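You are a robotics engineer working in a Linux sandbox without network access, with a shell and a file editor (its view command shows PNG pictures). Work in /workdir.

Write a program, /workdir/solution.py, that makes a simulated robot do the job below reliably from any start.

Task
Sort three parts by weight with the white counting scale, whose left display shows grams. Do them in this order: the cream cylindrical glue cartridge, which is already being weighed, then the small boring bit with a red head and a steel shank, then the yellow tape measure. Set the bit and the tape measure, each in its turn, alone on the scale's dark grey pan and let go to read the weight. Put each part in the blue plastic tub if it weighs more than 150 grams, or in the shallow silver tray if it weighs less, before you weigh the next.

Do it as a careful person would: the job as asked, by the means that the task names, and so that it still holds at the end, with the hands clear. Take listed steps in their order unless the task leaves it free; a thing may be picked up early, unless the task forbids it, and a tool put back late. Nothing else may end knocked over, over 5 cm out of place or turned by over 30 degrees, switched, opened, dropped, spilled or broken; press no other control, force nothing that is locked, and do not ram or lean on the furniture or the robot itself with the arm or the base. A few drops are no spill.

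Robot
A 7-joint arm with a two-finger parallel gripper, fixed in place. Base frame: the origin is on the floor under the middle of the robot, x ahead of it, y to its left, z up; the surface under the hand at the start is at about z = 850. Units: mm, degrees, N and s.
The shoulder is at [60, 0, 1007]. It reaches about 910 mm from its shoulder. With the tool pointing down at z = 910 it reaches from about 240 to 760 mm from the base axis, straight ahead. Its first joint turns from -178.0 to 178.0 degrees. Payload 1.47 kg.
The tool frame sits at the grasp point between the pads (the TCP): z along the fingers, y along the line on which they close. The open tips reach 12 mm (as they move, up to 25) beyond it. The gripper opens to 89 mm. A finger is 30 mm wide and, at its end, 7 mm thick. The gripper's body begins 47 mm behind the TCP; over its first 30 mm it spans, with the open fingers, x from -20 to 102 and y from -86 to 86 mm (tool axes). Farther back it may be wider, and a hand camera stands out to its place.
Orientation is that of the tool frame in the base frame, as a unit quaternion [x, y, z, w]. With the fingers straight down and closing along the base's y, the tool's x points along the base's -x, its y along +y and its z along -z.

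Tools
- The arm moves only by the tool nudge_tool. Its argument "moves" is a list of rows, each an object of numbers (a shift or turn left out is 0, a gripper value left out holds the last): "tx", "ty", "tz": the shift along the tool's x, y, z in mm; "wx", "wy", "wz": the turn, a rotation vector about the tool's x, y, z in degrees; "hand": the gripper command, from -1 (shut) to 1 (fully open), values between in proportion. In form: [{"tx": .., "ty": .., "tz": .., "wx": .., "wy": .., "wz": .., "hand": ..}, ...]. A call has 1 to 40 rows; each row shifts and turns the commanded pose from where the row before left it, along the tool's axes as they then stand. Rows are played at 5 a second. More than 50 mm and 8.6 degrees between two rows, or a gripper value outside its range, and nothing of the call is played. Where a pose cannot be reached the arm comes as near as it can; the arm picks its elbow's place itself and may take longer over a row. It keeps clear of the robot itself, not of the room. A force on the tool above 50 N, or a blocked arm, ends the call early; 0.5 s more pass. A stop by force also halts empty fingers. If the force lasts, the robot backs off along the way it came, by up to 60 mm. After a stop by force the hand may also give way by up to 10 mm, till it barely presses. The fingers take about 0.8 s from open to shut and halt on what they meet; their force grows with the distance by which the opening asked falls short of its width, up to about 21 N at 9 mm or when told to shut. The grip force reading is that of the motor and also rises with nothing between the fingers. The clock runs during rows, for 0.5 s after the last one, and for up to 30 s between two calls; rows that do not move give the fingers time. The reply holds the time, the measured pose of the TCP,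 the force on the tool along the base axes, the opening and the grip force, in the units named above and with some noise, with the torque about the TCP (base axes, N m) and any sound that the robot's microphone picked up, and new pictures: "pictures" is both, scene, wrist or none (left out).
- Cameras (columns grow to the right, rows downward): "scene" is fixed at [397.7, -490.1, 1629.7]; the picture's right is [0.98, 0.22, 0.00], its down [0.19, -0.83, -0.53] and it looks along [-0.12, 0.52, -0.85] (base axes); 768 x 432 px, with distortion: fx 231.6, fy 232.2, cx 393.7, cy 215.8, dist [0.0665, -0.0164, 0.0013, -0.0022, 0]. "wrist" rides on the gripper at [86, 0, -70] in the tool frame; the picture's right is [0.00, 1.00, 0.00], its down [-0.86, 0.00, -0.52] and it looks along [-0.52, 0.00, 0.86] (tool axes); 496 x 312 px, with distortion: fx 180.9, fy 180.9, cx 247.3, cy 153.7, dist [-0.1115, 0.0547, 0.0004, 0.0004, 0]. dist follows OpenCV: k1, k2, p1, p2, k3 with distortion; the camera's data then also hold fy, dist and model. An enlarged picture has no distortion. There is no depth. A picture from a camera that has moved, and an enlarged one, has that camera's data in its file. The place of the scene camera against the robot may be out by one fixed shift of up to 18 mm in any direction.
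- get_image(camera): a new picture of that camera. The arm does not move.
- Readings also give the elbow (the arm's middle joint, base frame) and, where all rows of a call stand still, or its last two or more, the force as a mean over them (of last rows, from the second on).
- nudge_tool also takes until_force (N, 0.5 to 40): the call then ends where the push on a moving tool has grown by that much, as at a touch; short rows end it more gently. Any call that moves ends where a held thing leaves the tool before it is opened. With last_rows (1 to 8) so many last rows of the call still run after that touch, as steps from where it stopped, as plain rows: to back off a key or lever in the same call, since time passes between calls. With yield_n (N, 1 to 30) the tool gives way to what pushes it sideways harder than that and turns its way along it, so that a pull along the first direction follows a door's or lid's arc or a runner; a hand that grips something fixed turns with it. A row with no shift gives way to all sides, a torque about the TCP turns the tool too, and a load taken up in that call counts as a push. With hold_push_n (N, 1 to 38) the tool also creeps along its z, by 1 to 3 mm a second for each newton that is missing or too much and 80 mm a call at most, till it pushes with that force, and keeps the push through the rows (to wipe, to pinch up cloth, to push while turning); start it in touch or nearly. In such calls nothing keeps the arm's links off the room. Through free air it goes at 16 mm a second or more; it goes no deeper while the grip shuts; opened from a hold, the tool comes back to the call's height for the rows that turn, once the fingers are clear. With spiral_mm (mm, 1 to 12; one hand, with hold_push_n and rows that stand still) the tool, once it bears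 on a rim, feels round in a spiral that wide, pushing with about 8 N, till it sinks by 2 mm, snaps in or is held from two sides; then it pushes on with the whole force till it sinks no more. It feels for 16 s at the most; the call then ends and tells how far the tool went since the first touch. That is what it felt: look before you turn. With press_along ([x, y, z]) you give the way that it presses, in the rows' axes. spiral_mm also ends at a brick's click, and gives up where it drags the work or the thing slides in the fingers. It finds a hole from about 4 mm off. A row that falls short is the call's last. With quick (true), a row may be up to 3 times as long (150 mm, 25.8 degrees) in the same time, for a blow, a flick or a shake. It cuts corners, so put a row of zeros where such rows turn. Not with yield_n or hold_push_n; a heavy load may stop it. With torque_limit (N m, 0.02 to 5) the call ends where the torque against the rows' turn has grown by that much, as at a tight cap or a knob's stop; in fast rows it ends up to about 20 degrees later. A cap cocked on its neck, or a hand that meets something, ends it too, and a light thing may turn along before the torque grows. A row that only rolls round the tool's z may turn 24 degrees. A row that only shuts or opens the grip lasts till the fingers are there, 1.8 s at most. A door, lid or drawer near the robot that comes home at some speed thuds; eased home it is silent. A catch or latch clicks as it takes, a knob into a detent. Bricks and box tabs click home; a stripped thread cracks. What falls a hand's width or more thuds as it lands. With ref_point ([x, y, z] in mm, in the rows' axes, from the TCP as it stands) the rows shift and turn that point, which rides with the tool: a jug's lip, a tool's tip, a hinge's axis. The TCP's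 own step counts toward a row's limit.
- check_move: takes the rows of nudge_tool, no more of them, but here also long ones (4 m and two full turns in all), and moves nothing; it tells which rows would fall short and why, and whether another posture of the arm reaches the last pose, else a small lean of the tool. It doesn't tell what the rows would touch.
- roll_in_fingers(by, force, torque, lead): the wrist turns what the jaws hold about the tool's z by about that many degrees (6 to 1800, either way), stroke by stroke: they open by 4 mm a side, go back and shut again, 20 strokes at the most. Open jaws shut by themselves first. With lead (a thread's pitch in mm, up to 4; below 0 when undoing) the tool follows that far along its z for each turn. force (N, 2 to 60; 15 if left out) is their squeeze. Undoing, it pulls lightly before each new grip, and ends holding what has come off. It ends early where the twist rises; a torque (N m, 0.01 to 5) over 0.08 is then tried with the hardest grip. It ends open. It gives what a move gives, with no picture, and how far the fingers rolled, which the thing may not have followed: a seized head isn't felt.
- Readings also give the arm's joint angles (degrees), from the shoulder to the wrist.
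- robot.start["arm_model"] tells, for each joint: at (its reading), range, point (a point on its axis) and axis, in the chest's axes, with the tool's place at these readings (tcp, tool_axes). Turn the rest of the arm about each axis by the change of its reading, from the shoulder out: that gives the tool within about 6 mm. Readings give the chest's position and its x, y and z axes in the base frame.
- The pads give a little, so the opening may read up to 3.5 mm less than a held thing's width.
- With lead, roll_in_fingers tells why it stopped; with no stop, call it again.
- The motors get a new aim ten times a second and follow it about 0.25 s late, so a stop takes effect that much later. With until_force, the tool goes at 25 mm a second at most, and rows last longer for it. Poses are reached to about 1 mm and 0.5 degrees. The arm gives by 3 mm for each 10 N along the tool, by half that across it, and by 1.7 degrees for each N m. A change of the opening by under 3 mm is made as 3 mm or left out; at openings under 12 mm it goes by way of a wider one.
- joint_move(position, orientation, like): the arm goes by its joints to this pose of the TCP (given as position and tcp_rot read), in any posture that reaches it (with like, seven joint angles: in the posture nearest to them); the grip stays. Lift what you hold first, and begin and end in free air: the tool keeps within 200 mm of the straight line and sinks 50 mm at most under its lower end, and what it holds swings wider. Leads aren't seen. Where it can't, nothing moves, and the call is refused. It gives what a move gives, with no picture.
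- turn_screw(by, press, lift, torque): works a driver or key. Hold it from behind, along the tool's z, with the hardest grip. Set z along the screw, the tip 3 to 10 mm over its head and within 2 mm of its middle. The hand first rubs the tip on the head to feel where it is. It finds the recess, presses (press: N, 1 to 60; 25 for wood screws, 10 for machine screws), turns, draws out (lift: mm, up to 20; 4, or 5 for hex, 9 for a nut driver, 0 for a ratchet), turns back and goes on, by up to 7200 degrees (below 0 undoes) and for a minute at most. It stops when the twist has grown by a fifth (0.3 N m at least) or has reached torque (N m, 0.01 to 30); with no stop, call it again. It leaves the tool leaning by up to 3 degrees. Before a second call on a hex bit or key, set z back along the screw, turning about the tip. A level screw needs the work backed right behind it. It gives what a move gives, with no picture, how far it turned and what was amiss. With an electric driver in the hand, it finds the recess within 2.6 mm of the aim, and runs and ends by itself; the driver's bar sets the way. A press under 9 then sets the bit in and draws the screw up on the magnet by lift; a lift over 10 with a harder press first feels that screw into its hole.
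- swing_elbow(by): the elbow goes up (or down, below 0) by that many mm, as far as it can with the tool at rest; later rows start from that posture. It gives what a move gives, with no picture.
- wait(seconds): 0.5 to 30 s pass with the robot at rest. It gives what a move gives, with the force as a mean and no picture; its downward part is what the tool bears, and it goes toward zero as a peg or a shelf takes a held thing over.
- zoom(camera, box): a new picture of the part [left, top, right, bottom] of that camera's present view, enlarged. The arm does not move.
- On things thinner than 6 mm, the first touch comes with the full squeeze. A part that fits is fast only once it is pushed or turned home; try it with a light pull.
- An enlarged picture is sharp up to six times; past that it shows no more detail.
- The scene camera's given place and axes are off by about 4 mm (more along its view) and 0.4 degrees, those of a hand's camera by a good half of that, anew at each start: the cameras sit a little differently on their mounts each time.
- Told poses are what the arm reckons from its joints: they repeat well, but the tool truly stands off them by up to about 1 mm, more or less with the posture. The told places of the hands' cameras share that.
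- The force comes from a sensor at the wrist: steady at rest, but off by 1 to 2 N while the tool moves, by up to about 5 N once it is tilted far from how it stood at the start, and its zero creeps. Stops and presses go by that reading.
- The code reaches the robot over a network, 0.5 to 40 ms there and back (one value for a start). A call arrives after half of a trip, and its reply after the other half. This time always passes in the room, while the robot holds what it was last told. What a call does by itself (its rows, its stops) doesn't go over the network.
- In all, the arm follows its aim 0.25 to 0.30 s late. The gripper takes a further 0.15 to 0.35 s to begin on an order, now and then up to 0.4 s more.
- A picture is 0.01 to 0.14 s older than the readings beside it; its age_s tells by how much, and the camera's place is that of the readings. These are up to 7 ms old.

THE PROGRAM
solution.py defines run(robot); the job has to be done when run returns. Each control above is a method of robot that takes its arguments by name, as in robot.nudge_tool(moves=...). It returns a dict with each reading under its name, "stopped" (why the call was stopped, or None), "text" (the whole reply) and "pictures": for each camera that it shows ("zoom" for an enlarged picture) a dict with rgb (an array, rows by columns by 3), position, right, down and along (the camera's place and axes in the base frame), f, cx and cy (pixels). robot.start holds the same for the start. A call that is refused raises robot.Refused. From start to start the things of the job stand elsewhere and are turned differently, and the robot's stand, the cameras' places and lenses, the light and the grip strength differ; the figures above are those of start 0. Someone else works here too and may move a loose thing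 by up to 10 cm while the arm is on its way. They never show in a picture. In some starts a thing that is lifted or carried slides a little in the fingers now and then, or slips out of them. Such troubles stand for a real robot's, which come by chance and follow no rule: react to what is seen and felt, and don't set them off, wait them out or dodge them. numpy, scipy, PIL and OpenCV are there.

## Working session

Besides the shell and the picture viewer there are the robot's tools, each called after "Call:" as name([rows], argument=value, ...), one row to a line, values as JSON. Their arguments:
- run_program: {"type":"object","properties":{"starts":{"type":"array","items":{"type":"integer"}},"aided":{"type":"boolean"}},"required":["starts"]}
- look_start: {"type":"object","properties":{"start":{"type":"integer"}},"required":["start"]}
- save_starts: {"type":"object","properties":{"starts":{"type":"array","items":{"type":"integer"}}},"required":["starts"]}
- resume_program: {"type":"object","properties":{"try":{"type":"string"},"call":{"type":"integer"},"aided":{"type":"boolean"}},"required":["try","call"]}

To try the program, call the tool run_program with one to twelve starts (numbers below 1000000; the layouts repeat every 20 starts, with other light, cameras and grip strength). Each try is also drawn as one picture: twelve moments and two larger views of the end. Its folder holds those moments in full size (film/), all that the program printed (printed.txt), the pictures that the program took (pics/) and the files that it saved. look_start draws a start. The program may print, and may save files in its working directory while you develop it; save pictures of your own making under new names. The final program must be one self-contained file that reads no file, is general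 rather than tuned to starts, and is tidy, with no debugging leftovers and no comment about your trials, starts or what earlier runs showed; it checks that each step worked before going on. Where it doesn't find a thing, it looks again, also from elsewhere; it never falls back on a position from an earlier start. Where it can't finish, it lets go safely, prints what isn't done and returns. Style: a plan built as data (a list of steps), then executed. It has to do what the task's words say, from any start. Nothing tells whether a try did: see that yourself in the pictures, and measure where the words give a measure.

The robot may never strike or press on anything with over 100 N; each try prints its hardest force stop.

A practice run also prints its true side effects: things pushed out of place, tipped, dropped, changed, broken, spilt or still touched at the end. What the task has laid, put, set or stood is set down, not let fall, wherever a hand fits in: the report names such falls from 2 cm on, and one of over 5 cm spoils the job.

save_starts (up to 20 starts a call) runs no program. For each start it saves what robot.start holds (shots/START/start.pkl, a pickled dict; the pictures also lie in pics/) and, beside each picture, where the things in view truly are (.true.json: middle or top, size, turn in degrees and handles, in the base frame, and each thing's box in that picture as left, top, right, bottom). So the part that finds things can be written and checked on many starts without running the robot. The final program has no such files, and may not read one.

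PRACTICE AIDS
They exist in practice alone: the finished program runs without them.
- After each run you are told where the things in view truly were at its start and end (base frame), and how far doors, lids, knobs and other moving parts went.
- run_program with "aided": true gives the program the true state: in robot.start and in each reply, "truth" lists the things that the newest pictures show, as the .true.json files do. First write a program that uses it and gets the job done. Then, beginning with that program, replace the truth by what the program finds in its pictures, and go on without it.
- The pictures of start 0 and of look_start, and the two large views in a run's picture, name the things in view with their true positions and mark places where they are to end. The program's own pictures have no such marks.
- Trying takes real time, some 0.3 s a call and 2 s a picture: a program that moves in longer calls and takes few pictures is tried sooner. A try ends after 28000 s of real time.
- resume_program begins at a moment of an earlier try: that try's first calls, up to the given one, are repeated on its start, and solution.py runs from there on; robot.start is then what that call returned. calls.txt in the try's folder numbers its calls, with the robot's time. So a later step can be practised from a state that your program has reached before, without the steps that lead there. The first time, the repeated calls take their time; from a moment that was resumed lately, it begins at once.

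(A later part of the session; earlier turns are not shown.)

Call:
run_program(starts=[4000,4101,4202,4303,4404,4505,4606,4707,4808,4909])

```text
start 4000: the program ran to its end; ended at 294 s after 162 calls; force stops 0; side effects: none; picture: runs/043_start4000/film.png
truly, at the start (base frame, mm): glue cartridge middle [548.0, 31.0, 966.0], turned -31.0 degrees; picking tub middle [620.0, -230.0, 885.0], turned -180.0 degrees; hinge boring bit middle [592.0, 295.0, 881.0], turned -16.0 degrees; scale pan top [640.0, 50.0, 936.0], turned -90.0 degrees; drip tray middle [512.0, -503.0, 870.0], turned -46.0 degrees; tape measure middle [348.0, -255.0, 867.0], turned 153.0 degrees; piece weight dial middle [388.0, -50.0, 895.0], turned to -0.0 degrees (shut -60.0, open 60.0)
truly, at the end (base frame, mm): glue cartridge middle [672.0, -231.0, 884.0], turned -57.0 degrees; picking tub middle [620.0, -230.0, 885.0], turned -180.0 degrees; hinge boring bit middle [512.0, -506.0, 885.0], turned -167.0 degrees; scale pan top [640.0, 50.0, 936.0], turned -90.0 degrees; drip tray middle [512.0, -503.0, 870.0], turned -46.0 degrees; tape measure middle [572.0, -232.0, 871.0], turned 143.0 degrees; piece weight dial middle [388.0, -50.0, 895.0], turned to -0.0 degrees (shut -60.0, open 60.0); scale pan middle [640.0, 50.0, 930.0], slid to -0.0 (shut -2.0, open 8.0); counting scale middle [600.0, 50.0, 894.0], turned -90.0 degrees
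truly, parts that move: piece weight dial turns from -60 (shut) to 60 (open) degrees: -0 at the start, -0 to -0 on the way, -0 at the end; scale pan slides from -2 (shut) to 8 (open) mm: 0.2 at the start, -0 to 0.2 on the way, -0 at the end; tare button slides from 0 (shut) to 4 (open) mm: -0 at the start, -0 to -0 on the way, -0 at the end; print button slides from 0 (shut) to 4 (open) mm: -0 at the start, -0 to -0 on the way, -0 at the end; printer lid turns from 0 (shut) to 95 (open) degrees: -0 at the start, -0 to -0 on the way, -0 at the end; gauge plunger slides from 0 (shut) to 45 (open) mm: -0 at the start, -0 to -0 on the way, -0 at the end
glue cartridge: 197 g, for the tub
boring bit: 90 g, for the tray
tape measure: 200 g, for the tub

start 4101: the program ran to its end; ended at 286 s after 154 calls; force stops 0; side effects: none; picture: runs/043_start4101/film.png
truly, at the start (base frame, mm): glue cartridge middle [599.0, 107.0, 966.0], turned 4.0 degrees; picking tub middle [640.0, -190.0, 885.0], turned 87.0 degrees; hinge boring bit middle [400.0, 518.0, 881.0], turned -43.0 degrees; scale pan top [690.0, 100.0, 936.0], turned -90.0 degrees; drip tray middle [545.0, -500.0, 870.0], turned -63.0 degrees; tape measure middle [368.0, -339.0, 867.0], turned -87.0 degrees; tare button middle [490.0, 190.0, 944.0], slid to -0.0 (shut 0.0, open 4.0); piece weight dial middle [438.0, 0.0, 895.0], turned to -0.0 degrees (shut -60.0, open 60.0); counting scale middle [650.0, 100.0, 894.0], turned -90.0 degrees; scale pan middle [690.0, 100.0, 930.0], slid to 0.2 (shut -2.0, open 8.0)
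truly, at the end (base frame, mm): glue cartridge middle [637.0, -239.0, 884.0], turned -70.0 degrees; picking tub middle [640.0, -190.0, 885.0], turned 87.0 degrees; hinge boring bit middle [533.0, -474.0, 885.0], turned -147.0 degrees; scale pan top [690.0, 100.0, 936.0], turned -90.0 degrees; drip tray middle [545.0, -500.0, 870.0], turned -63.0 degrees; tape measure middle [645.0, -146.0, 871.0], turned 42.0 degrees; piece weight dial middle [438.0, 0.0, 895.0], turned to -0.0 degrees (shut -60.0, open 60.0)
truly, parts that move: tare button slides from 0 (shut) to 4 (open) mm: -0 at the start, -0 to -0 on the way, -0 at the end; piece weight dial turns from -60 (shut) to 60 (open) degrees: -0 at the start, -0 to -0 on the way, -0 at the end; scale pan slides from -2 (shut) to 8 (open) mm: 0.2 at the start, -0 to 0.2 on the way, -0 at the end; print button slides from 0 (shut) to 4 (open) mm: -0 at the start, -0 to -0 on the way, -0 at the end; printer lid turns from 0 (shut) to 95 (open) degrees: -0 at the start, -0 to -0 on the way, -0 at the end
glue cartridge: 197 g, for the tub
boring bit: 90 g, for the tray
tape measure: 200 g, for the tub

start 4202: the program ran to its end; ended at 289 s after 156 calls; force stops 0; side effects: none; picture: runs/043_start4202/film.png
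truly, at the start (base frame, mm): glue cartridge middle [622.0, 12.0, 966.0], turned 63.0 degrees; picking tub middle [628.0, -222.0, 885.0], turned -164.0 degrees; hinge boring bit middle [407.0, 106.0, 881.0], turned 121.0 degrees; scale pan top [690.0, 100.0, 936.0], turned -90.0 degrees; drip tray middle [622.0, -503.0, 870.0], turned 54.0 degrees; tape measure middle [397.0, -243.0, 867.0], turned -148.0 degrees; piece weight dial middle [438.0, 0.0, 895.0], turned to -0.0 degrees (shut -60.0, open 60.0)
truly, at the end (base frame, mm): glue cartridge middle [677.0, -208.0, 884.0], turned 56.0 degrees; picking tub middle [628.0, -222.0, 885.0], turned -164.0 degrees; hinge boring bit middle [621.0, -503.0, 885.0], turned 83.0 degrees; scale pan top [690.0, 100.0, 936.0], turned -90.0 degrees; drip tray middle [622.0, -503.0, 870.0], turned 54.0 degrees; tape measure middle [590.0, -233.0, 871.0], turned 158.0 degrees; piece weight dial middle [438.0, 0.0, 895.0], turned to -0.0 degrees (shut -60.0, open 60.0); scale pan middle [690.0, 100.0, 930.0], slid to -0.0 (shut -2.0, open 8.0); tare button middle [490.0, 190.0, 944.0], slid to -0.0 (shut 0.0, open 4.0); counting scale middle [650.0, 100.0, 894.0], turned -90.0 degrees
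truly, parts that move: piece weight dial turns from -60 (shut) to 60 (open) degrees: -0 at the start, -0 to -0 on the way, -0 at the end; scale pan slides from -2 (shut) to 8 (open) mm: 0.2 at the start, -0 to 0.2 on the way, -0 at the end; tare button slides from 0 (shut) to 4 (open) mm: -0 at the start, -0 to -0 on the way, -0 at the end; print button slides from 0 (shut) to 4 (open) mm: -0 at the start, -0 to -0 on the way, -0 at the end; printer lid turns from 0 (shut) to 95 (open) degrees: -0 at the start, -0 to -0 on the way, -0 at the end; repair wax stick drawer slides from 0 (shut) to 440 (open) mm: 0 at the start, 0 to 0 on the way, 0 at the end; third bottom right small parts cabinet drawer slides from 0 (shut) to 125 (open) mm: 0 at the start, 0 to 0 on the way, 0 at the end
glue cartridge: 198 g, for the tub
boring bit: 90 g, for the tray
tape measure: 200 g, for the tub

start 4303: the program ran to its end; ended at 315 s after 188 calls; force stops 0; side effects: none; picture: runs/043_start4303/film.png
truly, at the start (base frame, mm): glue cartridge middle [692.0, 232.0, 966.0], turned -167.0 degrees; picking tub middle [720.0, -130.0, 885.0], turned -180.0 degrees; hinge boring bit middle [469.0, 433.0, 881.0], turned -89.0 degrees; scale pan top [740.0, 150.0, 936.0], turned -90.0 degrees; drip tray middle [607.0, -365.0, 870.0], turned -152.0 degrees; tape measure middle [435.0, -50.0, 867.0], turned 85.0 degrees; piece weight dial middle [488.0, 50.0, 895.0], turned to -0.0 degrees (shut -60.0, open 60.0)
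truly, at the end (base frame, mm): glue cartridge middle [671.0, -130.0, 884.0], turned 147.0 degrees; picking tub middle [720.0, -130.0, 885.0], turned -180.0 degrees; hinge boring bit middle [609.0, -365.0, 885.0], turned -177.0 degrees; scale pan top [740.0, 150.0, 936.0], turned -90.0 degrees; drip tray middle [607.0, -365.0, 870.0], turned -152.0 degrees; tape measure middle [760.0, -128.0, 871.0], turned 46.0 degrees; piece weight dial middle [488.0, 50.0, 895.0], turned to -0.0 degrees (shut -60.0, open 60.0); tare button middle [540.0, 240.0, 944.0], slid to -0.0 (shut 0.0, open 4.0); scale pan middle [740.0, 150.0, 930.0], slid to -0.0 (shut -2.0, open 8.0); counting scale middle [700.0, 150.0, 894.0], turned -90.0 degrees
truly, parts that move: piece weight dial turns from -60 (shut) to 60 (open) degrees: -0 at the start, -0 to -0 on the way, -0 at the end; tare button slides from 0 (shut) to 4 (open) mm: -0 at the start, -0 to -0 on the way, -0 at the end; scale pan slides from -2 (shut) to 8 (open) mm: 0.2 at the start, -0 to 0.2 on the way, -0 at the end; print button slides from 0 (shut) to 4 (open) mm: -0 at the start, -0 to -0 on the way, -0 at the end; printer lid turns from 0 (shut) to 95 (open) degrees: -0 at the start, -0 to -0 on the way, -0 at the end; repair wax stick drawer slides from 0 (shut) to 440 (open) mm: 0 at the start, 0 to 0 on the way, 0 at the end; third bottom third small parts cabinet drawer slides from 0 (shut) to 125 (open) mm: 0 at the start, 0 to 0 on the way, 0 at the end; third bottom right small parts cabinet drawer slides from 0 (shut) to 125 (open) mm: 0 at the start, 0 to 0 on the way, 0 at the end
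glue cartridge: 197 g, for the tub
boring bit: 90 g, for the tray
tape measure: 200 g, for the tub
the tape measure fell out of the fingers
trying again: stopped in row 6: the held thing left the tool; the commanded pose is now the measured one

start 4404: the program ran to its end; ended at 289 s after 156 calls; force stops 0; side effects: none; picture: runs/043_start4404/film.png
truly, at the start (base frame, mm): glue cartridge middle [660.0, 63.0, 966.0], turned -50.0 degrees; picking tub middle [670.0, -230.0, 885.0], turned 180.0 degrees; hinge boring bit middle [459.0, 223.0, 881.0], turned 100.0 degrees; drip tray middle [437.0, -649.0, 870.0], turned -129.0 degrees; tape measure middle [381.0, -308.0, 867.0], turned 118.0 degrees; piece weight dial middle [438.0, -50.0, 895.0], turned to -0.0 degrees (shut -60.0, open 60.0)
truly, at the end (base frame, mm): glue cartridge middle [620.0, -231.0, 884.0], turned -77.0 degrees; picking tub middle [670.0, -230.0, 885.0], turned -180.0 degrees; hinge boring bit middle [437.0, -653.0, 885.0], turned -46.0 degrees; scale pan top [690.0, 50.0, 936.0], turned -90.0 degrees; drip tray middle [437.0, -649.0, 870.0], turned -129.0 degrees; tape measure middle [721.0, -229.0, 871.0], turned -140.0 degrees; piece weight dial middle [438.0, -50.0, 895.0], turned to -0.0 degrees (shut -60.0, open 60.0); scale pan middle [690.0, 50.0, 930.0], slid to -0.0 (shut -2.0, open 8.0); tare button middle [490.0, 140.0, 944.0], slid to -0.0 (shut 0.0, open 4.0); counting scale middle [650.0, 50.0, 894.0], turned -90.0 degrees
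truly, parts that move: piece weight dial turns from -60 (shut) to 60 (open) degrees: -0 at the start, -0 to -0 on the way, -0 at the end; scale pan slides from -2 (shut) to 8 (open) mm: 0.2 at the start, -0 to 0.2 on the way, -0 at the end; tare button slides from 0 (shut) to 4 (open) mm: -0 at the start, -0 to -0 on the way, -0 at the end; print button slides from 0 (shut) to 4 (open) mm: -0 at the start, -0 to -0 on the way, -0 at the end; printer lid turns from 0 (shut) to 95 (open) degrees: -0 at the start, -0 to -0 on the way, -0 at the end; third bottom third small parts cabinet drawer slides from 0 (shut) to 125 (open) mm: 0 at the start, 0 to 0 on the way, 0 at the end; third bottom second small parts cabinet drawer slides from 0 (shut) to 125 (open) mm: 0 at the start, 0 to 0 on the way, 0 at the end; third bottom right small parts cabinet drawer slides from 0 (shut) to 125 (open) mm: 0 at the start, 0 to 0 on the way, 0 at the end
glue cartridge: 197 g, for the tub
boring bit: 90 g, for the tray
tape measure: 200 g, for the tub

start 4505: the program ran to its end; ended at 323 s after 168 calls; force stops 0; side effects: none; picture: runs/043_start4505/film.png
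truly, at the start (base frame, mm): glue cartridge middle [543.0, 112.0, 966.0], turned -134.0 degrees; picking tub middle [620.0, -130.0, 885.0], turned -180.0 degrees; hinge boring bit middle [429.0, 454.0, 881.0], turned -177.0 degrees; scale pan top [640.0, 150.0, 936.0], turned -90.0 degrees; drip tray middle [526.0, -430.0, 870.0], turned 50.0 degrees; tape measure middle [337.0, -1.0, 867.0], turned -58.0 degrees; tare button middle [440.0, 240.0, 944.0], slid to -0.0 (shut 0.0, open 4.0); piece weight dial middle [388.0, 50.0, 895.0], turned to -0.0 degrees (shut -60.0, open 60.0); print button middle [554.0, 465.0, 931.0], slid to -0.0 (shut 0.0, open 4.0); counting scale middle [600.0, 150.0, 894.0], turned -90.0 degrees
truly, at the end (base frame, mm): glue cartridge middle [670.0, -129.0, 884.0], turned -153.0 degrees; picking tub middle [620.0, -130.0, 885.0], turned -180.0 degrees; hinge boring bit middle [529.0, -430.0, 885.0], turned 79.0 degrees; scale pan top [640.0, 150.0, 936.0], turned -90.0 degrees; drip tray middle [526.0, -430.0, 870.0], turned 50.0 degrees; tape measure middle [574.0, -129.0, 871.0], turned 60.0 degrees; piece weight dial middle [388.0, 50.0, 895.0], turned to -0.0 degrees (shut -60.0, open 60.0)
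truly, parts that move: tare button slides from 0 (shut) to 4 (open) mm: -0 at the start, -0 to -0 on the way, -0 at the end; piece weight dial turns from -60 (shut) to 60 (open) degrees: -0 at the start, -0 to -0 on the way, -0 at the end; print button slides from 0 (shut) to 4 (open) mm: -0 at the start, -0 to -0 on the way, -0 at the end; scale pan slides from -2 (shut) to 8 (open) mm: 0.2 at the start, -0 to 0.2 on the way, -0 at the end; third bottom right small parts cabinet drawer slides from 0 (shut) to 125 (open) mm: 0 at the start, 0 to 0 on the way, 0 at the end; third bottom third small parts cabinet drawer slides from 0 (shut) to 125 (open) mm: 0 at the start, 0 to 0 on the way, 0 at the end; printer lid turns from 0 (shut) to 95 (open) degrees: -0 at the start, -0 to -0 on the way, -0 at the end; third bottom second small parts cabinet drawer slides from 0 (shut) to 125 (open) mm: 0 at the start, 0 to 0 on the way, 0 at the end
glue cartridge: 197 g, for the tub
boring bit: 90 g, for the tray
tape measure: 200 g, for the tub

start 4606: the program ran to its end; ended at 268 s after 150 calls; force stops 0; side effects: none; picture: runs/043_start4606/film.png
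truly, at the start (base frame, mm): glue cartridge middle [741.0, 191.0, 966.0], turned -136.0 degrees; picking tub middle [674.0, -165.0, 885.0], turned 12.0 degrees; hinge boring bit middle [492.0, 523.0, 881.0], turned -44.0 degrees; scale pan top [740.0, 150.0, 936.0], turned -90.0 degrees; drip tray middle [570.0, -503.0, 870.0], turned 171.0 degrees; tape measure middle [464.0, -320.0, 867.0], turned 27.0 degrees; piece weight dial middle [488.0, 50.0, 895.0], turned to -0.0 degrees (shut -60.0, open 60.0); tare button middle [540.0, 240.0, 944.0], slid to -0.0 (shut 0.0, open 4.0)
truly, at the end (base frame, mm): glue cartridge middle [724.0, -157.0, 884.0], turned 178.0 degrees; picking tub middle [674.0, -165.0, 885.0], turned 12.0 degrees; hinge boring bit middle [570.0, -503.0, 885.0], turned -153.0 degrees; scale pan top [740.0, 150.0, 936.0], turned -90.0 degrees; drip tray middle [570.0, -503.0, 870.0], turned 171.0 degrees; tape measure middle [637.0, -175.0, 871.0], turned 57.0 degrees; piece weight dial middle [488.0, 50.0, 895.0], turned to -0.0 degrees (shut -60.0, open 60.0)
truly, parts that move: piece weight dial turns from -60 (shut) to 60 (open) degrees: -0 at the start, -0 to -0 on the way, -0 at the end; tare button slides from 0 (shut) to 4 (open) mm: -0 at the start, -0 to -0 on the way, -0 at the end; scale pan slides from -2 (shut) to 8 (open) mm: 0.2 at the start, -0 to 0.3 on the way, -0 at the end; print button slides from 0 (shut) to 4 (open) mm: -0 at the start, -0 to -0 on the way, -0 at the end; printer lid turns from 0 (shut) to 95 (open) degrees: -0 at the start, -0 to -0 on the way, -0 at the end; third bottom third small parts cabinet drawer slides from 0 (shut) to 125 (open) mm: 0 at the start, 0 to 0 on the way, 0 at the end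; repair wax stick drawer slides from 0 (shut) to 440 (open) mm: 0 at the start, 0 to 0 on the way, 0 at the end; gauge plunger slides from 0 (shut) to 45 (open) mm: -0 at the start, -0 to -0 on the way, -0 at the end
glue cartridge: 197 g, for the tub
boring bit: 90 g, for the tray
tape measure: 200 g, for the tub

start 4707: the program ran to its end; ended at 291 s after 162 calls; force stops 0; side effects: none; picture: runs/043_start4707/film.png
truly, at the start (base frame, mm): glue cartridge middle [719.0, 187.0, 966.0], turned 71.0 degrees; picking tub middle [670.0, -180.0, 885.0], turned 180.0 degrees; hinge boring bit middle [414.0, 109.0, 881.0], turned -2.0 degrees; scale pan top [690.0, 100.0, 936.0], turned -90.0 degrees; drip tray middle [595.0, -451.0, 870.0], turned 85.0 degrees; tape measure middle [491.0, -113.0, 867.0], turned 0.0 degrees; tare button middle [490.0, 190.0, 944.0], slid to -0.0 (shut 0.0, open 4.0); piece weight dial middle [438.0, 0.0, 895.0], turned to -0.0 degrees (shut -60.0, open 60.0)
truly, at the end (base frame, mm): glue cartridge middle [720.0, -181.0, 884.0], turned 39.0 degrees; picking tub middle [670.0, -180.0, 885.0], turned -180.0 degrees; hinge boring bit middle [596.0, -452.0, 885.0], turned -40.0 degrees; scale pan top [690.0, 100.0, 936.0], turned -90.0 degrees; drip tray middle [595.0, -451.0, 870.0], turned 85.0 degrees; tape measure middle [621.0, -181.0, 871.0], turned -32.0 degrees; piece weight dial middle [438.0, 0.0, 895.0], turned to -0.0 degrees (shut -60.0, open 60.0); scale pan middle [690.0, 100.0, 930.0], slid to -0.0 (shut -2.0, open 8.0); counting scale middle [650.0, 100.0, 894.0], turned -90.0 degrees; tare button middle [490.0, 190.0, 944.0], slid to -0.0 (shut 0.0, open 4.0)
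truly, parts that move: tare button slides from 0 (shut) to 4 (open) mm: -0 at the start, -0 to -0 on the way, -0 at the end; piece weight dial turns from -60 (shut) to 60 (open) degrees: -0 at the start, -0 to -0 on the way, -0 at the end; scale pan slides from -2 (shut) to 8 (open) mm: 0.2 at the start, -0 to 0.4 on the way, -0 at the end; print button slides from 0 (shut) to 4 (open) mm: -0 at the start, -0 to -0 on the way, -0 at the end; printer lid turns from 0 (shut) to 95 (open) degrees: -0 at the start, -0 to -0 on the way, -0 at the end; third bottom second small parts cabinet drawer slides from 0 (shut) to 125 (open) mm: 0 at the start, 0 to 0 on the way, 0 at the end; repair wax stick drawer slides from 0 (shut) to 440 (open) mm: 0 at the start, 0 to 0 on the way, 0 at the end; third bottom right small parts cabinet drawer slides from 0 (shut) to 125 (open) mm: 0 at the start, 0 to 0 on the way, 0 at the end
glue cartridge: 197 g, for the tub
boring bit: 90 g, for the tray
tape measure: 200 g, for the tub

start 4808: the program ran to its end; ended at 304 s after 168 calls; force stops 0; side effects: none; picture: runs/043_start4808/film.png
truly, at the start (base frame, mm): glue cartridge middle [786.0, 86.0, 966.0], turned 30.0 degrees; picking tub middle [670.0, -180.0, 885.0], turned -180.0 degrees; hinge boring bit middle [390.0, 424.0, 881.0], turned -119.0 degrees; scale pan top [690.0, 100.0, 936.0], turned -90.0 degrees; drip tray middle [598.0, -411.0, 870.0], turned -69.0 degrees; tape measure middle [471.0, -121.0, 867.0], turned -33.0 degrees; tare button middle [490.0, 190.0, 944.0], slid to -0.0 (shut 0.0, open 4.0); piece weight dial middle [438.0, 0.0, 895.0], turned to -0.0 degrees (shut -60.0, open 60.0); counting scale middle [650.0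, 100.0, 894.0], turned -90.0 degrees; scale pan middle [690.0, 100.0, 930.0], slid to 0.2 (shut -2.0, open 8.0)
truly, at the end (base frame, mm): glue cartridge middle [721.0, -179.0, 884.0], turned 26.0 degrees; picking tub middle [670.0, -180.0, 885.0], turned -180.0 degrees; hinge boring bit middle [599.0, -413.0, 885.0], turned 115.0 degrees; scale pan top [690.0, 100.0, 936.0], turned -90.0 degrees; drip tray middle [598.0, -411.0, 870.0], turned -69.0 degrees; tape measure middle [630.0, -178.0, 871.0], turned 42.0 degrees; piece weight dial middle [438.0, 0.0, 895.0], turned to -0.0 degrees (shut -60.0, open 60.0); scale pan middle [690.0, 100.0, 930.0], slid to -0.0 (shut -2.0, open 8.0); counting scale middle [650.0, 100.0, 894.0], turned -90.0 degrees; tare button middle [490.0, 190.0, 944.0], slid to -0.0 (shut 0.0, open 4.0)
truly, parts that move: tare button slides from 0 (shut) to 4 (open) mm: -0 at the start, -0 to -0 on the way, -0 at the end; piece weight dial turns from -60 (shut) to 60 (open) degrees: -0 at the start, -0 to -0 on the way, -0 at the end; scale pan slides from -2 (shut) to 8 (open) mm: 0.2 at the start, -0 to 0.2 on the way, -0 at the end; print button slides from 0 (shut) to 4 (open) mm: -0 at the start, -0 to -0 on the way, -0 at the end; printer lid turns from 0 (shut) to 95 (open) degrees: -0 at the start, -0 to -0 on the way, -0 at the end; third bottom third small parts cabinet drawer slides from 0 (shut) to 125 (open) mm: 0 at the start, 0 to 0 on the way, 0 at the end; third bottom right small parts cabinet drawer slides from 0 (shut) to 125 (open) mm: 0 at the start, 0 to 0 on the way, 0 at the end; third bottom second small parts cabinet drawer slides from 0 (shut) to 125 (open) mm: 0 at the start, 0 to 0 on the way, 0 at the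 end
glue cartridge: 197 g, for the tub
the boring bit fell out of the fingers
trying again: stopped in row 7: the held thing left the tool; the commanded pose is now the measured one
boring bit: 90 g, for the tray
tape measure: 200 g, for the tub

start 4909: the program ran to its end; ended at 369 s after 200 calls; force stops 0; side effects: none; picture: runs/043_start4909/film.png
truly, at the start (base frame, mm): glue cartridge middle [736.0, 19.0, 966.0], turned -152.0 degrees; picking tub middle [720.0, -180.0, 885.0], turned -180.0 degrees; hinge boring bit middle [410.0, 123.0, 881.0], turned -20.0 degrees; scale pan top [740.0, 100.0, 936.0], turned -90.0 degrees; drip tray middle [733.0, -473.0, 870.0], turned -5.0 degrees; tape measure middle [411.0, -53.0, 867.0], turned 14.0 degrees; tare button middle [540.0, 190.0, 944.0], slid to -0.0 (shut 0.0, open 4.0); piece weight dial middle [488.0, 0.0, 895.0], turned to -0.0 degrees (shut -60.0, open 60.0); print button middle [654.0, 415.0, 931.0], slid to -0.0 (shut 0.0, open 4.0)
truly, at the end (base frame, mm): glue cartridge middle [673.0, -180.0, 884.0], turned -160.0 degrees; picking tub middle [720.0, -180.0, 885.0], turned -180.0 degrees; hinge boring bit middle [737.0, -480.0, 866.0], turned 78.0 degrees; scale pan top [740.0, 100.0, 936.0], turned -90.0 degrees; drip tray middle [733.0, -473.0, 870.0], turned -5.0 degrees; tape measure middle [754.0, -182.0, 871.0], turned -10.0 degrees; piece weight dial middle [488.0, 0.0, 895.0], turned to -0.0 degrees (shut -60.0, open 60.0)
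truly, parts that move: tare button slides from 0 (shut) to 4 (open) mm: -0 at the start, -0 to -0 on the way, -0 at the end; piece weight dial turns from -60 (shut) to 60 (open) degrees: -0 at the start, -0 to -0 on the way, -0 at the end; print button slides from 0 (shut) to 4 (open) mm: -0 at the start, -0 to -0 on the way, -0 at the end; scale pan slides from -2 (shut) to 8 (open) mm: 0.2 at the start, -0 to 0.2 on the way, -0 at the end; third bottom right small parts cabinet drawer slides from 0 (shut) to 125 (open) mm: 0 at the start, 0 to 0 on the way, 0 at the end; third bottom third small parts cabinet drawer slides from 0 (shut) to 125 (open) mm: 0 at the start, 0 to 0 on the way, 0 at the end; repair wax stick drawer slides from 0 (shut) to 440 (open) mm: 0 at the start, 0 to 0 on the way, 0 at the end; third bottom second small parts cabinet drawer slides from 0 (shut) to 125 (open) mm: 0 at the start, 0 to 0 on the way, 0 at the end
glue cartridge: 197 g, for the tub
the glue cartridge fell out of the fingers
trying again: stopped in row 7: the held thing left the tool; the commanded pose is now the measured one
the boring bit fell out of the fingers
trying again: stopped in row 6: the held thing left the tool; the commanded pose is now the measured one
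boring bit: 90 g, for the tray
tape measure: 200 g, for the tub
```

```bash
cd /workdir; sed -n 420,900p solution.py
```

```text
    mask = mask.astype(np.uint8)
    outside = cv2.distanceTransform(1 - mask, cv2.DIST_L2, 5)
    inside = cv2.distanceTransform(mask, cv2.DIST_L2, 5)
    return np.where(mask, 0.5 - np.minimum(inside, 1e4), np.minimum(outside, 1e4) - 0.5)


def sample(image, pixels, interpolation=cv2.INTER_LINEAR):
    grid = np.atleast_3d(pixels.T).T.astype(np.float32) if pixels.ndim == 2 else pixels.astype(np.float32)
    values = cv2.remap(image, grid, None, interpolation, borderMode=cv2.BORDER_REPLICATE)
    return values[0] if pixels.ndim == 2 else values


class Camera:
    """The geometry of one picture."""

    def __init__(self, picture):
        self.rgb = np.ascontiguousarray(picture["rgb"])
        self.shape = self.rgb.shape[:2]
        self.origin = np.array(picture["position"], float)
        self.axes = np.array([picture[key] for key in ("right", "down", "along")], float)
        self.told = self.origin, self.axes
        self.focal = np.array([picture["f"], picture.get("fy", picture["f"])], float)
        self.centre = np.array([picture["cx"], picture["cy"]], float)
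        self.distortion = np.array(picture.get("dist", np.zeros(5)), float)

    def remount(self, correction):
        """Correct the told place by a shift and a turn in the camera's own axes."""
        origin, axes = self.told
        self.origin = origin + correction[:3] @ axes
        self.axes = Rotation.from_rotvec(correction[3:], degrees=True).as_matrix().T @ axes
        return self

    def pinhole(self, points):
        local = (points - self.origin) @ self.axes.T
        return local[..., :2] / np.maximum(local[..., 2:], 1e-3)

    def project(self, points):
        flat = self.pinhole(points)
        x, y = flat[..., 0], flat[..., 1]
        k1, k2, p1, p2, _ = self.distortion
        r2 = x * x + y * y
        near = np.minimum(r2, 4.5)
        gain = 1 + near * (k1 + k2 * near)
        slant = near / np.maximum(r2, 1e-9)
        bent = np.stack([x * gain + slant * (2 * p1 * x * y + p2 * (r2 + 2 * x * x)),
                         y * gain + slant * (2 * p2 * x * y + p1 * (r2 + 2 * y * y))], -1)
        return np.clip(bent * self.focal + self.centre, -5000, 5000)

    def on_level(self, pixel, z):
        """Where a pixel's ray meets a level, or None."""
        stop = (cv2.TERM_CRITERIA_COUNT, 30, 0)
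        bent = ((np.array(pixel, float) - self.centre) / self.focal).reshape(1, 1, 2)
        flat = cv2.undistortPointsIter(bent, np.eye(3), self.distortion, None, None, stop).ravel()
        ray = np.append(flat, 1) @ self.axes
        return self.origin + ray * (z - self.origin[2]) / ray[2] if ray[2] < -0.1 else None

    def pixel_size(self, point):
        return max((point - self.origin) @ self.axes[2], 20.0) / self.focal[0]

    def outline(self, corners, count=72):
        """Points along a convex body's outline, and their outward normals in the picture."""
        flat = self.pinhole(corners)
        order = cv2.convexHull(flat.astype(np.float32), returnPoints=False).ravel()
        edges = flat[np.roll(order, -1)] - flat[order]
        lengths = np.linalg.norm(edges, axis=1) + 1e-9
        ends = np.cumsum(lengths)
        marks = (np.arange(count) + 0.5) / count * ends[-1]
        index = np.searchsorted(ends, marks)
        left = ((ends[index] - marks) / lengths[index])[:, None]
        points = corners[order[index]] * left + corners[np.roll(order, -1)[index]] * (1 - left)
        return points, edges[index, ::-1] * (1, -1) / lengths[index, None]

    def cover(self, corners):
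        """Mask of the pixels that a convex body covers."""
        mask = np.zeros(self.shape, np.uint8)
        if ((corners - self.origin) @ self.axes[2]).min() > 5:
            polygon = self.project(self.outline(corners, 200)[0])
            cv2.fillPoly(mask, [polygon.round().astype(np.int32)], 1)
        return mask > 0


class View(Camera):
    """A picture sorted into colours, less what the hand and its load hide."""

    def __init__(self, picture, wood, hiding=()):
        super().__init__(picture)
        a, b, bright = chroma(self.rgb)
        a, b, lit = a - wood[0], b - wood[1], bright > 38
        sallow = -(a + 0.62 * b)
        warm = lit & (b < 0.17) & (b > -0.2)
        # Overexposure clips red first, so wood pales to cream; such glare is wood if it runs into wood.
        glare = warm & (bright > 247) & (sallow > -0.06)
        _, labels = cv2.connectedComponents(glare.view(np.uint8))
        seeds = cv2.erode((glare & (a > -0.07)).view(np.uint8), disc(1)) > 0
        tan = (warm & (abs(sallow) < 0.06)) | np.isin(labels, np.unique(labels[seeds]))
        yellow = lit & ~glare & (sallow > 0.1) & ((b < -0.17) | ((a < -0.175) & (b < 0.08)))
        # Dark glossy things mirror the bench's hue, but not its brightness.
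        wood_level = max(np.percentile(bright[tan], 75), 150) if tan.any() else 255
        self.colours = {
            "tan": tan,
            "wood": tan & (bright > 0.62 * wood_level),
            "cream": warm & (sallow > 0.06) & ~yellow & ~tan,
            "yellow": yellow,
            "red": lit & (sallow < -0.25) & (b < 0.38) & (a > 0.12),
            "blue": (a < -0.38) & (b > 0.52),
            "grey": (b >= 0.17) & (b < 0.52) & (a < 0.0) & (a > -0.42),
        }
        hidden = np.zeros(self.shape, np.uint8)
        for corners in hiding:
            hidden |= self.cover(corners)
        if hiding:
            hidden[int(0.88 * self.shape[0]):] = 1
        self.open = np.pad(cv2.dilate(hidden, disc(7))[2:-2, 2:-2] == 0, 2)

    def sees(self, pixels):
        return sample(self.open.view(np.uint8), pixels, cv2.INTER_NEAREST) > 0


def fit(pose, targets, tolerance, free=(0, 1, 3)):
    """Vary the free entries of a pose until its bodies' outlines lie on the edges of their masks.

    A target is (view, signed distance to the mask, corners, lowest height that counts).
    Blur makes a mask a little too large or too small, so that is fitted as well.
    Returns the pose, how well the outlines match (0 to 1) and the share of them in view.
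    """
    pose, bleed = np.array(pose, float), 0.0
    steps = np.eye(4)[list(free)]
    for slack in (30, 24, 16, 12, 8, 6, 5, 5, None):
        slopes, gaps, shown = [], [], []
        for view, distance, corners, lowest in targets:
            points, normals = view.outline(to_base(corners, pose))
            local, pixels = to_local(points, pose), view.project(points)
            counts = local[:, 2] >= lowest
            keep = counts & view.sees(pixels)
            moved = [((view.project(to_base(local, pose + step)) - pixels) * normals).sum(1) for step in steps]
            grain = view.pixel_size(points.mean(0))
            slopes.append(np.stack([*moved, np.ones(len(points))], 1)[keep] * grain)
            gaps.append((sample(distance, pixels)[keep] + bleed) * grain)
            shown.append(keep.sum() / max(counts.sum(), 1))
        slope, gap = np.vstack(slopes), np.concatenate(gaps)
        grain = slope[:, -1]
        if len(gap) < 12:
            return pose, 0.0, 0.0
        if slack is None:
            return pose, np.exp(-0.5 * (gap / (tolerance * np.maximum(grain, 1.8))) ** 2).mean(), max(shown)
        weight = np.maximum(1 - (gap / np.maximum(slack, 3 * grain)) ** 2, 0) ** 2
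        normal = slope.T @ (slope * weight[:, None]) + 0.3 * np.eye(slope.shape[1])
        normal[-1, -1] *= 2
        change = -np.linalg.solve(normal, slope.T @ (weight * gap))
        pose, bleed = pose + change[:-1] @ steps, np.clip(bleed + change[-1], -1.0, 1.7)


# ----------------------------------------------------------------- display

GLYPH_ROWS = """
............ ............ ............ ............ ............ ............ ............ ............ ............ ............
.....+++.... ............ ....++++.... ....++++.... .......++... ............ .....+++.... ............ .....+++.... ....+++.....
...######+.. ...+####.... ..+######+.. ..+######+.. .....+####.. .#########+. ...######+.. +##########. ..+#######.. ..+######...
..+#######+. ..+#####.... .+########+. .+########+. .....#####.. .#########+. ..########+. +##########. ..#########. .+########..
..###++####. .#######.... .####++####. .####++####. ....+#####.. .###++++++.. .+###++####. .+#########. .####..+###+ .####++###+.
.+###...###. .##++###.... +###...+###. +###....###. ....######.. .###........ .###+...##+. .......+###. .###+...###+ +###...+###.
.###+...###+ .#..+###.... .+++...+###. ..+.....###. ...#######.. .###........ .###........ .......###.. .###+...###+ +###....###.
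.###+...+##+ ....+###.... .......+###. .......+###. ..+##++###.. .###.+#++... +###..++.... ......+##+.. .+###...###+ +###....###.
.###+...+##+ ....+###.... ......+###+. .....+####+. ..###.+###.. +#########.. +########+.. ......###... ..####+####. +###...+###.
.###+...+### ....+###.... ......####.. ....#####+.. .+##..+###.. +#########+. +#########+. .....###+... ...#######.. +###+..####+
.###+...+### ....+###.... ....+####... ....######.. .###..+###.. +###+++####. +####++####. .....###.... ..########+. .##########.
.###+...+### ....+###.... ...+####.... .....++####. ###...+###.. .++....+###+ +###+..+###+ ....###+.... .+###..+###+ ..#########.
.###+...+##+ ....+###.... ..+####..... ........###+ ###+++####++ ........###+ +###....###+ ....###+.... .###+...#### ...+##+.###.
.###+...###+ ....+###.... ..####...... .+++....#### ############ ........###+ +###....###+ ...+###..... .###....+### ........###.
.+###...###. ....+###.... .####....... +###....###+ ############ +##+....###. .###+...###+ ...####..... .###+...+### .+++...+###.
..###+.+###. ....####.... +####++++++. +####..+###+ ......####.. +###+..####. .####..####. ...###+..... .####...#### .###+.+###+.
..########+. .##########. ###########+ .##########. ......+###.. .#########+. .+########+. ...###+..... .+#########. .#########..
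...######+.. +##########. ###########. ..########.. ......+###.. ..#######+.. ..+######+.. ...###+..... ..########+. ..#######...
....+##+.... .+++++#+#++. +++++++++++. ...++##++... .......++... ...++##+.... ....+##+.... ...+++...... ....+###+... ...+###+....
............ ............ ............ ............ ............ ............ ............ ............ ............ ............
"""
INK = {".": 0.0, "+": 0.5, "#": 1.0}
GLYPHS = [np.array([[INK[c] for c in row.split()[digit]] for row in GLYPH_ROWS.split("\n")[1:-1]], np.float32)
          for digit in range(10)]
DIGIT_PITCH = 19.2
PIXELS_PER_MM = 3


def window_ink(camera, scale_pose):
    """The grams window seen square on, as a map of its lit strokes, or None."""
    corners = to_base(GRAMS_WINDOW, scale_pose)
    across, down = corners[1] - corners[0], corners[3] - corners[0]
    size = (np.linalg.norm([across, down], axis=1) * PIXELS_PER_MM).round().astype(int)
    u, v = np.meshgrid(np.arange(-50, size[0] + 50) / size[0], np.arange(-50, size[1] + 50) / size[1])
    face = sample(camera.rgb, camera.project(corners[0] + u[..., None] * across + v[..., None] * down))
    red, green = face[..., 0].astype(float), face[..., 1].astype(float)
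    glass = ((green < 0.45 * np.percentile(green, 70)) | (red > 1.45 * green + 10)).astype(np.uint8)
    glass = cv2.morphologyEx(glass, cv2.MORPH_CLOSE, np.ones((5, 5)))
    cv2.drawContours(glass, cv2.findContours(glass, cv2.RETR_EXTERNAL, cv2.CHAIN_APPROX_NONE)[0], -1, 1, -1)
    glass = cv2.morphologyEx(glass, cv2.MORPH_OPEN, np.ones((25, 25)))
    contours = cv2.findContours(glass, cv2.RETR_EXTERNAL, cv2.CHAIN_APPROX_NONE)[0]
    edge = max(contours, key=cv2.contourArea, default=None)
    if edge is None or not 0.75 < cv2.contourArea(edge) / size.prod() < 1.3:
        return None
    edge = edge[:, 0].astype(np.float32)
    square = np.float32([(0, 0), (1, 0), (1, 1), (0, 1)])
    found = np.array([edge[np.argmax(edge @ (corner - 0.5))] for corner in square])
    warp = cv2.getPerspectiveTransform(found, square * size.astype(np.float32))
    window = cv2.warpPerspective(face[..., 0], warp, tuple(size)).astype(np.float32)
    window = np.pad(window[3:-3, 4:-4], ((3, 3), (4, 4)))
    return np.clip(window / max(np.percentile(window, 97), 60) * 2.5 - 1, 0, 1)


def read_number(ink):
    """The centred number in a window, or None unless its digits explain all of the ink."""
    best, best_match = None, 0.85
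    height, width = ink.shape
    padded = np.pad(ink, 8)
    for count, zoom in ((1, 1.0), (2, 1.0), (3, 1.0), (4, 0.95)):
        size = round(DIGIT_PITCH * PIXELS_PER_MM * zoom), round(height * zoom)
        glyphs = [cv2.resize(glyph, size) for glyph in GLYPHS]
        drawn, text = np.zeros_like(padded), ""
        for place in range(count):
            left, top = round(width / 2 + (place - count / 2) * size[0]) + 3, (height - size[1]) // 2 + 3
            cell = padded[top:top + size[1] + 10, left:left + size[0] + 10]
            scores = [cv2.minMaxLoc(cv2.matchTemplate(cell, glyph, cv2.TM_CCOEFF_NORMED)) for glyph in glyphs]
            digit = int(np.argmax([score[1] for score in scores]))
            x, y = np.add(scores[digit][3], (left, top))
            drawn[y:y + size[1], x:x + size[0]] += glyphs[digit]
            text += str(digit) if scores[digit][1] > 0.78 else "?"
        match = (drawn * padded).sum() / (np.linalg.norm(drawn) * np.linalg.norm(padded) + 1e-6)
        if text.isdigit() and match > best_match:
            best, best_match = int(text), match
    return best


# ------------------------------------------------------------------- bench

class Bench:
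    """What is known of the bench: its extent, the things on it, and how high they stand."""

    CELL = 4.0
    CORNER = np.array([-900.0, -1100.0])
    LEVELS = BENCH_Z + np.arange(0, 217, 12)
    LAYER = 6.0

    def __init__(self):
        x, y = np.meshgrid(np.arange(self.CORNER[0], 1150, self.CELL), np.arange(self.CORNER[1], 1100, self.CELL))
        self.ground = np.stack([x, y, np.full(x.shape, BENCH_Z)], -1)
        self.remoteness = np.hypot(x - SHOULDER[0], y - SHOULDER[1])
        self.top = np.zeros(x.shape, bool)
        self.search_area = self.top
        self.ceiling = np.full(x.shape, self.LEVELS[-1], np.float32)
        self.stations = {}
        self.parts = {}
        self.doubted = []     # sightings that a grip did not bear out

    def cells(self, points):
        index = ((points[..., :2] - self.CORNER) / self.CELL).round().astype(int)
        return np.clip(index[..., 1], 0, self.top.shape[0] - 1), np.clip(index[..., 0], 0, self.top.shape[1] - 1)

    def footprint(self, corners, grow=0):
        mask = np.zeros(self.top.shape, np.uint8)
        rows, columns = self.cells(corners)
        cv2.fillConvexPoly(mask, cv2.convexHull(np.stack([columns, rows], 1).astype(np.int32)), 1)
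        return cv2.dilate(mask, disc(grow)) > 0

    def evidence(self, views, colour, height):
        """For each cell, whether the views show a colour at that height (+1) or not (-1)."""
        votes, voters = np.zeros(self.top.shape, np.float32), np.zeros(self.top.shape, np.float32)
        for view in views:
            pixels = view.project(self.ground + UP * height)
            seen = view.sees(pixels)
            votes += seen * (2.0 * sample(view.colours[colour].view(np.uint8), pixels, cv2.INTER_NEAREST) - 1)
            voters += seen
        return votes / np.maximum(voters, 1) * (self.remoteness < REACH + 150)

    def find_top(self, views):
        wood = np.any([self.evidence([view], "wood", 0) > 0 for view in views], axis=0)
        wood = cv2.morphologyEx(wood.astype(np.uint8), cv2.MORPH_OPEN, disc(4))
        count, labels, stats, _ = cv2.connectedComponentsWithStats(wood)
        if count < 2:
            raise GiveUp("the bench is not in view")
        areas = stats[1:, cv2.CC_STAT_AREA]
        self.top = self.footprint(self.ground[np.isin(labels, 1 + np.flatnonzero(areas > 0.2 * areas.max()))])
        self.search_area = self.top

    def widen_search(self):
        """Allow for parts that lie beyond what was recognised as the bench."""
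        self.search_area = cv2.dilate(self.search_area.view(np.uint8), disc(15)) > 0

    def find_station(self, name, views):
        """Search the views for a station; keep its pose if its outline fits."""
        station = STATIONS[name]
        votes = self.evidence(views, station.colour, station.height) * self.top
        for other, pose in self.stations.items():
            if other == "scale" != name:
                votes[self.footprint(to_base(STATIONS[other].body, pose))] = -1
        distances = [signed_distance(view.colours[station.colour]) for view in views]
        targets = [(view, d, station.body, station.height - 5) for view, d in zip(views, distances)]
        flips = (0,)
        if name == "scale":
            targets += [(view, signed_distance(view.colours["blue"]), TARE_BUTTON, 0) for view in views]
            flips = (0, 180)
        best, best_score = None, 0
        for (guess, contrast), flip in product(self.rectangles(votes, station.size), flips):
            pose, match, shown = fit(guess + (0, 0, 0, flip), targets, 2)
            if match > 0.5 and shown > 0.5 and match * shown * contrast > best_score:
                best, best_score = pose, match * shown * contrast
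        if best is not None:
            self.move_station(name, best)
        return best is not None

    def move_station(self, name, pose):
        """Note a station's new pose; what it holds has moved with it."""
        before = self.stations.get(name, pose)
        turn = 0 if name == "scale" else wrap(2 * (pose[3] - before[3])) / 2
        for part in self.parts.values():
            if self.station_under(part.middle) == name:
                place = to_base(to_local(part.pose[:3], before), np.append(pose[:3], before[3] + turn))
                part.pose = np.append(place, part.pose[3] + turn)
        self.stations[name] = pose

    def rectangles(self, votes, size):
        """The few reachable rectangles of this size that stand out most in the votes, as (pose, contrast)."""
        cell = 2 * self.CELL
        votes = cv2.blur(votes, (3, 3))[::2, ::2]
        span = np.arange(-int(0.85 * size[0] / cell), int(0.85 * size[0] / cell) + 1) * cell
        offsets = np.stack(np.meshgrid(span, span), -1)
        yaws, scores = range(0, 180, 5), []
        for yaw in yaws:
            beyond = (abs(offsets @ frame(yaw)[:2, :2].T) - np.divide(size, 2)).max(-1)
            inside, ring = beyond < 0, (beyond > 0) & (beyond < 24)
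            scores.append(cv2.filter2D(votes, -1, np.float32(inside / inside.sum() - ring / ring.sum())))
        best_yaw, score = np.argmax(scores, 0), np.max(scores, 0) * (self.remoteness[::2, ::2] < REACH)
        for _ in range(3):
            _, peak, _, (column, row) = cv2.minMaxLoc(score)
            if peak < 0.6:
                return
            yield np.append(self.ground[2 * row, 2 * column], yaws[best_yaw[row, column]]), peak
            cv2.circle(score, (column, row), 8, 0, -1)

    def calibrate(self, views):
        """Refine the stations together with the camera's mount; returns the mount's correction."""
        rims = []
        for index, (name, pose) in enumerate(self.stations.items()):
            station = STATIONS[name]
            for view in views:
                points = view.outline(to_base(station.body, pose))[0]
                points = points[view.sees(view.project(points)) & (points[:, 2] > BENCH_Z + station.height - 5)]
                rims.append((index, view, to_local(points, pose), signed_distance(view.colours[station.colour])))
        starts = np.array(list(self.stations.values()))

        def unpack(x):
            x, y, yaw, bleed = x[6:].reshape(4, -1)
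            return starts + np.stack([x, y, 0 * x, yaw], 1), bleed

        def gaps(x):
            poses, bleed = unpack(x)
            for view in views:
                view.remount(x[:6])
            pixels = [view.project(to_base(rim, poses[index])) for index, view, rim, _ in rims]
            misses = [map_coordinates(distance, p.T[::-1], float, 1, "nearest") + bleed[index]
                      for p, (index, _, _, distance) in zip(pixels, rims)]
            return np.concatenate([np.tanh(np.concatenate(misses) / 2), x[:6] / MOUNT_PLAY, bleed])

        best = least_squares(gaps, np.zeros(6 + 4 * len(starts)), loss="soft_l1", x_scale="jac", max_nfev=15).x
        self.stations = dict(zip(self.stations, unpack(best)[0]))
        for view in views:
            view.remount(best[:6])
        return best[:6]

    def station_under(self, point):
        for name, pose in self.stations.items():
            if np.all(abs(to_local(point, pose)[:2]) < np.divide(STATIONS[name].size, 2)):
                return name
        return None

    def level_under(self, point):
        name = self.station_under(point)
        return BENCH_Z + (STATIONS[name].floor_height if name else 0)

    def find_part(self, name, views):
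        """The best fit of a part to the patches of its colour, or None.

        In one view it has to rest flat on a known surface; several views also tell its height and tilt.
        """
        found = [(view, list(self.patches(name, view))) for view in views]
        masks = [(view, signed_distance(np.any(patches, axis=0))) for view, patches in found if patches]
        stereo, sightings = len(masks) > 1, []
        for rank, stance in enumerate(STANCES[name] if stereo else STANCES[name][:2]):
            targets = [(view, distance, stance.body, -1) for view, distance in masks]
            free = [0, 1] + [2] * stereo + [3] * (stance.yaw_period > 0)
            for guess in (g for view, patches in found for patch in patches for g in self.guesses(stance, patch, view)):
                pose, match, shown = fit(guess, targets, 1, free)
                unusual = rank > 0
                if stereo:
                    level = self.level_under(pose[:3])
                    plausible = match > 0.35 and -25 < pose[2] - level < 100 and self.search_area[self.cells(pose)]
                    pose[2] = pose[2] if pose[2] > level + 8 else level
                    unusual |= pose[2] > level
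                else:
                    foot = to_base(prism(circle(12), 0, 0), pose)
                    plausible = match > 0.6 and any(abs(self.level_under(point) - pose[2]) < 10 for point in foot)
                if plausible and shown > 0.6:
                    sighting = Sighting(stance, pose, match * shown ** 0.25)
                    sighting.match -= 0.06 * unusual + 0.1 * sum(map(sighting.agrees, self.doubted))
                    sightings.append(sighting)
        return best_of(sightings)

    def patches(self, name, view):
        """Convex masks round the clusters of a part's colour, largest first."""
        colour, scale = view.colours[PART_COLOURS[name]], self.stations["scale"]
        if PART_COLOURS[name] == "red" and to_local(view.origin, scale)[0] < DISPLAYS[0, 0]:
            colour = colour & ~view.cover(to_base(DISPLAYS, scale))
        if PART_COLOURS[name] == "cream":
            # In the shade cream looks like wood, but no wood shows in front of a station.
            covers = [view.cover(to_base(STATIONS[n].body * (0.93, 0.93, 1), p)) for n, p in self.stations.items()]
            colour = colour | (view.colours["tan"] & np.any(covers, axis=0))
        width = np.ptp(STANCES[name][0].body[:, 1]) * view.focal[0] / max(view.origin[2] - BENCH_Z, 100)
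        solid = cv2.morphologyEx((colour & view.open).astype(np.uint8), cv2.MORPH_OPEN, disc(int(width / 16)))
        _, labels, stats, _ = cv2.connectedComponentsWithStats(cv2.dilate(solid, disc(1 + int(width / 6))))
        for label in 1 + np.argsort(-stats[1:, cv2.CC_STAT_AREA])[:8]:
            points = cv2.findNonZero(solid * (labels == label))
            if len(points) >= 12:
                patch = cv2.fillConvexPoly(np.zeros_like(solid), cv2.convexHull(points), 1)
                if any(self.guesses(stance, patch, view) for stance in STANCES[name]):
                    yield patch

    def guesses(self, stance, patch, view):
        """Rough poses, on the bench or as high as the pan, in which a part would give this patch."""
        pixel, poses = cv2.findNonZero(patch)[:, 0].mean(0), []
        for level in (BENCH_Z, BENCH_Z + STATIONS["scale"].floor_height):
            spot = view.on_level(pixel, level + stance.body[:, 2].mean())
            if spot is None or not self.search_area[self.cells(spot)]:
                continue
            if abs(self.level_under(spot) - level) < 10:
                level = self.level_under(spot)
            area = view.cover(to_base(stance.body, np.array([*spot[:2], level, 0]))).sum()
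            if 0.3 * area < patch.sum() < 2.5 * area:
                poses += [(*spot[:2], level, yaw) for yaw in range(0, max(stance.yaw_period, 1), 45)]
        return poses

    def carve(self, view):
        """Lower the height bound of every cell that this view sees over."""
        ends = np.where(cv2.erode(view.colours["wood"].view(np.uint8), disc(1)), BENCH_Z, np.inf).astype(np.float32)
        for name, pose in self.stations.items():
            station = STATIONS[name]
            lid = view.cover(to_base(station.body[station.body[:, 2] == station.height], pose))
            ends[lid & view.colours[station.colour]] = BENCH_Z + station.height
        ends[~view.open] = np.inf
        for level in self.LEVELS[self.LEVELS < view.origin[2] - 30]:
            rows, columns = np.nonzero(self.top & (self.ceiling > level))
            pixels = view.project(self.ground[rows, columns] + UP * (level - BENCH_Z)).round().astype(int)
            clear = ends[tuple(np.clip(pixels[:, ::-1], 0, np.subtract(ends.shape, 1)).T)] <= level
            self.ceiling[rows[clear], columns[clear]] = level

    def heights(self, without=None):
        """The height map, with the known things drawn in from their shapes."""
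        known = np.zeros(self.top.shape, bool)
        drawn = np.full(self.top.shape, BENCH_Z, np.float32)
        for name, pose in self.stations.items():
            station = STATIONS[name]
            known |= self.footprint(to_base(station.body, pose), 4)
            drawn[self.footprint(to_base(station.body, pose))] = BENCH_Z + station.height
            for share in (2 / 3, 1 / 3, 0):
                ring = rectangle(*np.add(station.floor, share * station.flare * np.array([-1, 1, -1, 1])))
                level = station.floor_height + share * (station.height - station.floor_height)
                drawn[self.footprint(to_base(prism(ring, 0, 0), pose))] = BENCH_Z + level
        solids = [(name, to_base(part.stance.bounds, part.pose)) for name, part in self.parts.items()]
        if "scale" in self.stations:
            solids += [(None, to_base(body, self.stations["scale"])) for body in (TARE_BUTTON, DIAL)]
        for name, corners in solids:
            known |= self.footprint(corners, 3)
            if name is None or name != without:
                covered = self.footprint(corners)
                drawn[covered] = np.maximum(drawn[covered], corners[:, 2].max())
        unknown = np.where(self.top & ~known & (self.ceiling > BENCH_Z + 12), self.ceiling, BENCH_Z).astype(np.float32)
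        return np.maximum(drawn, cv2.morphologyEx(unknown, cv2.MORPH_OPEN, disc(2)))

    def clearance(self, level, without):
        """A function giving how far points are, sideways, from what stands above a level."""
        heights = self.heights(without)
        layers = self.CELL * np.array([signed_distance(heights > level + self.LAYER * max(k - 1, 1))
                                       for k in range(36)])
```

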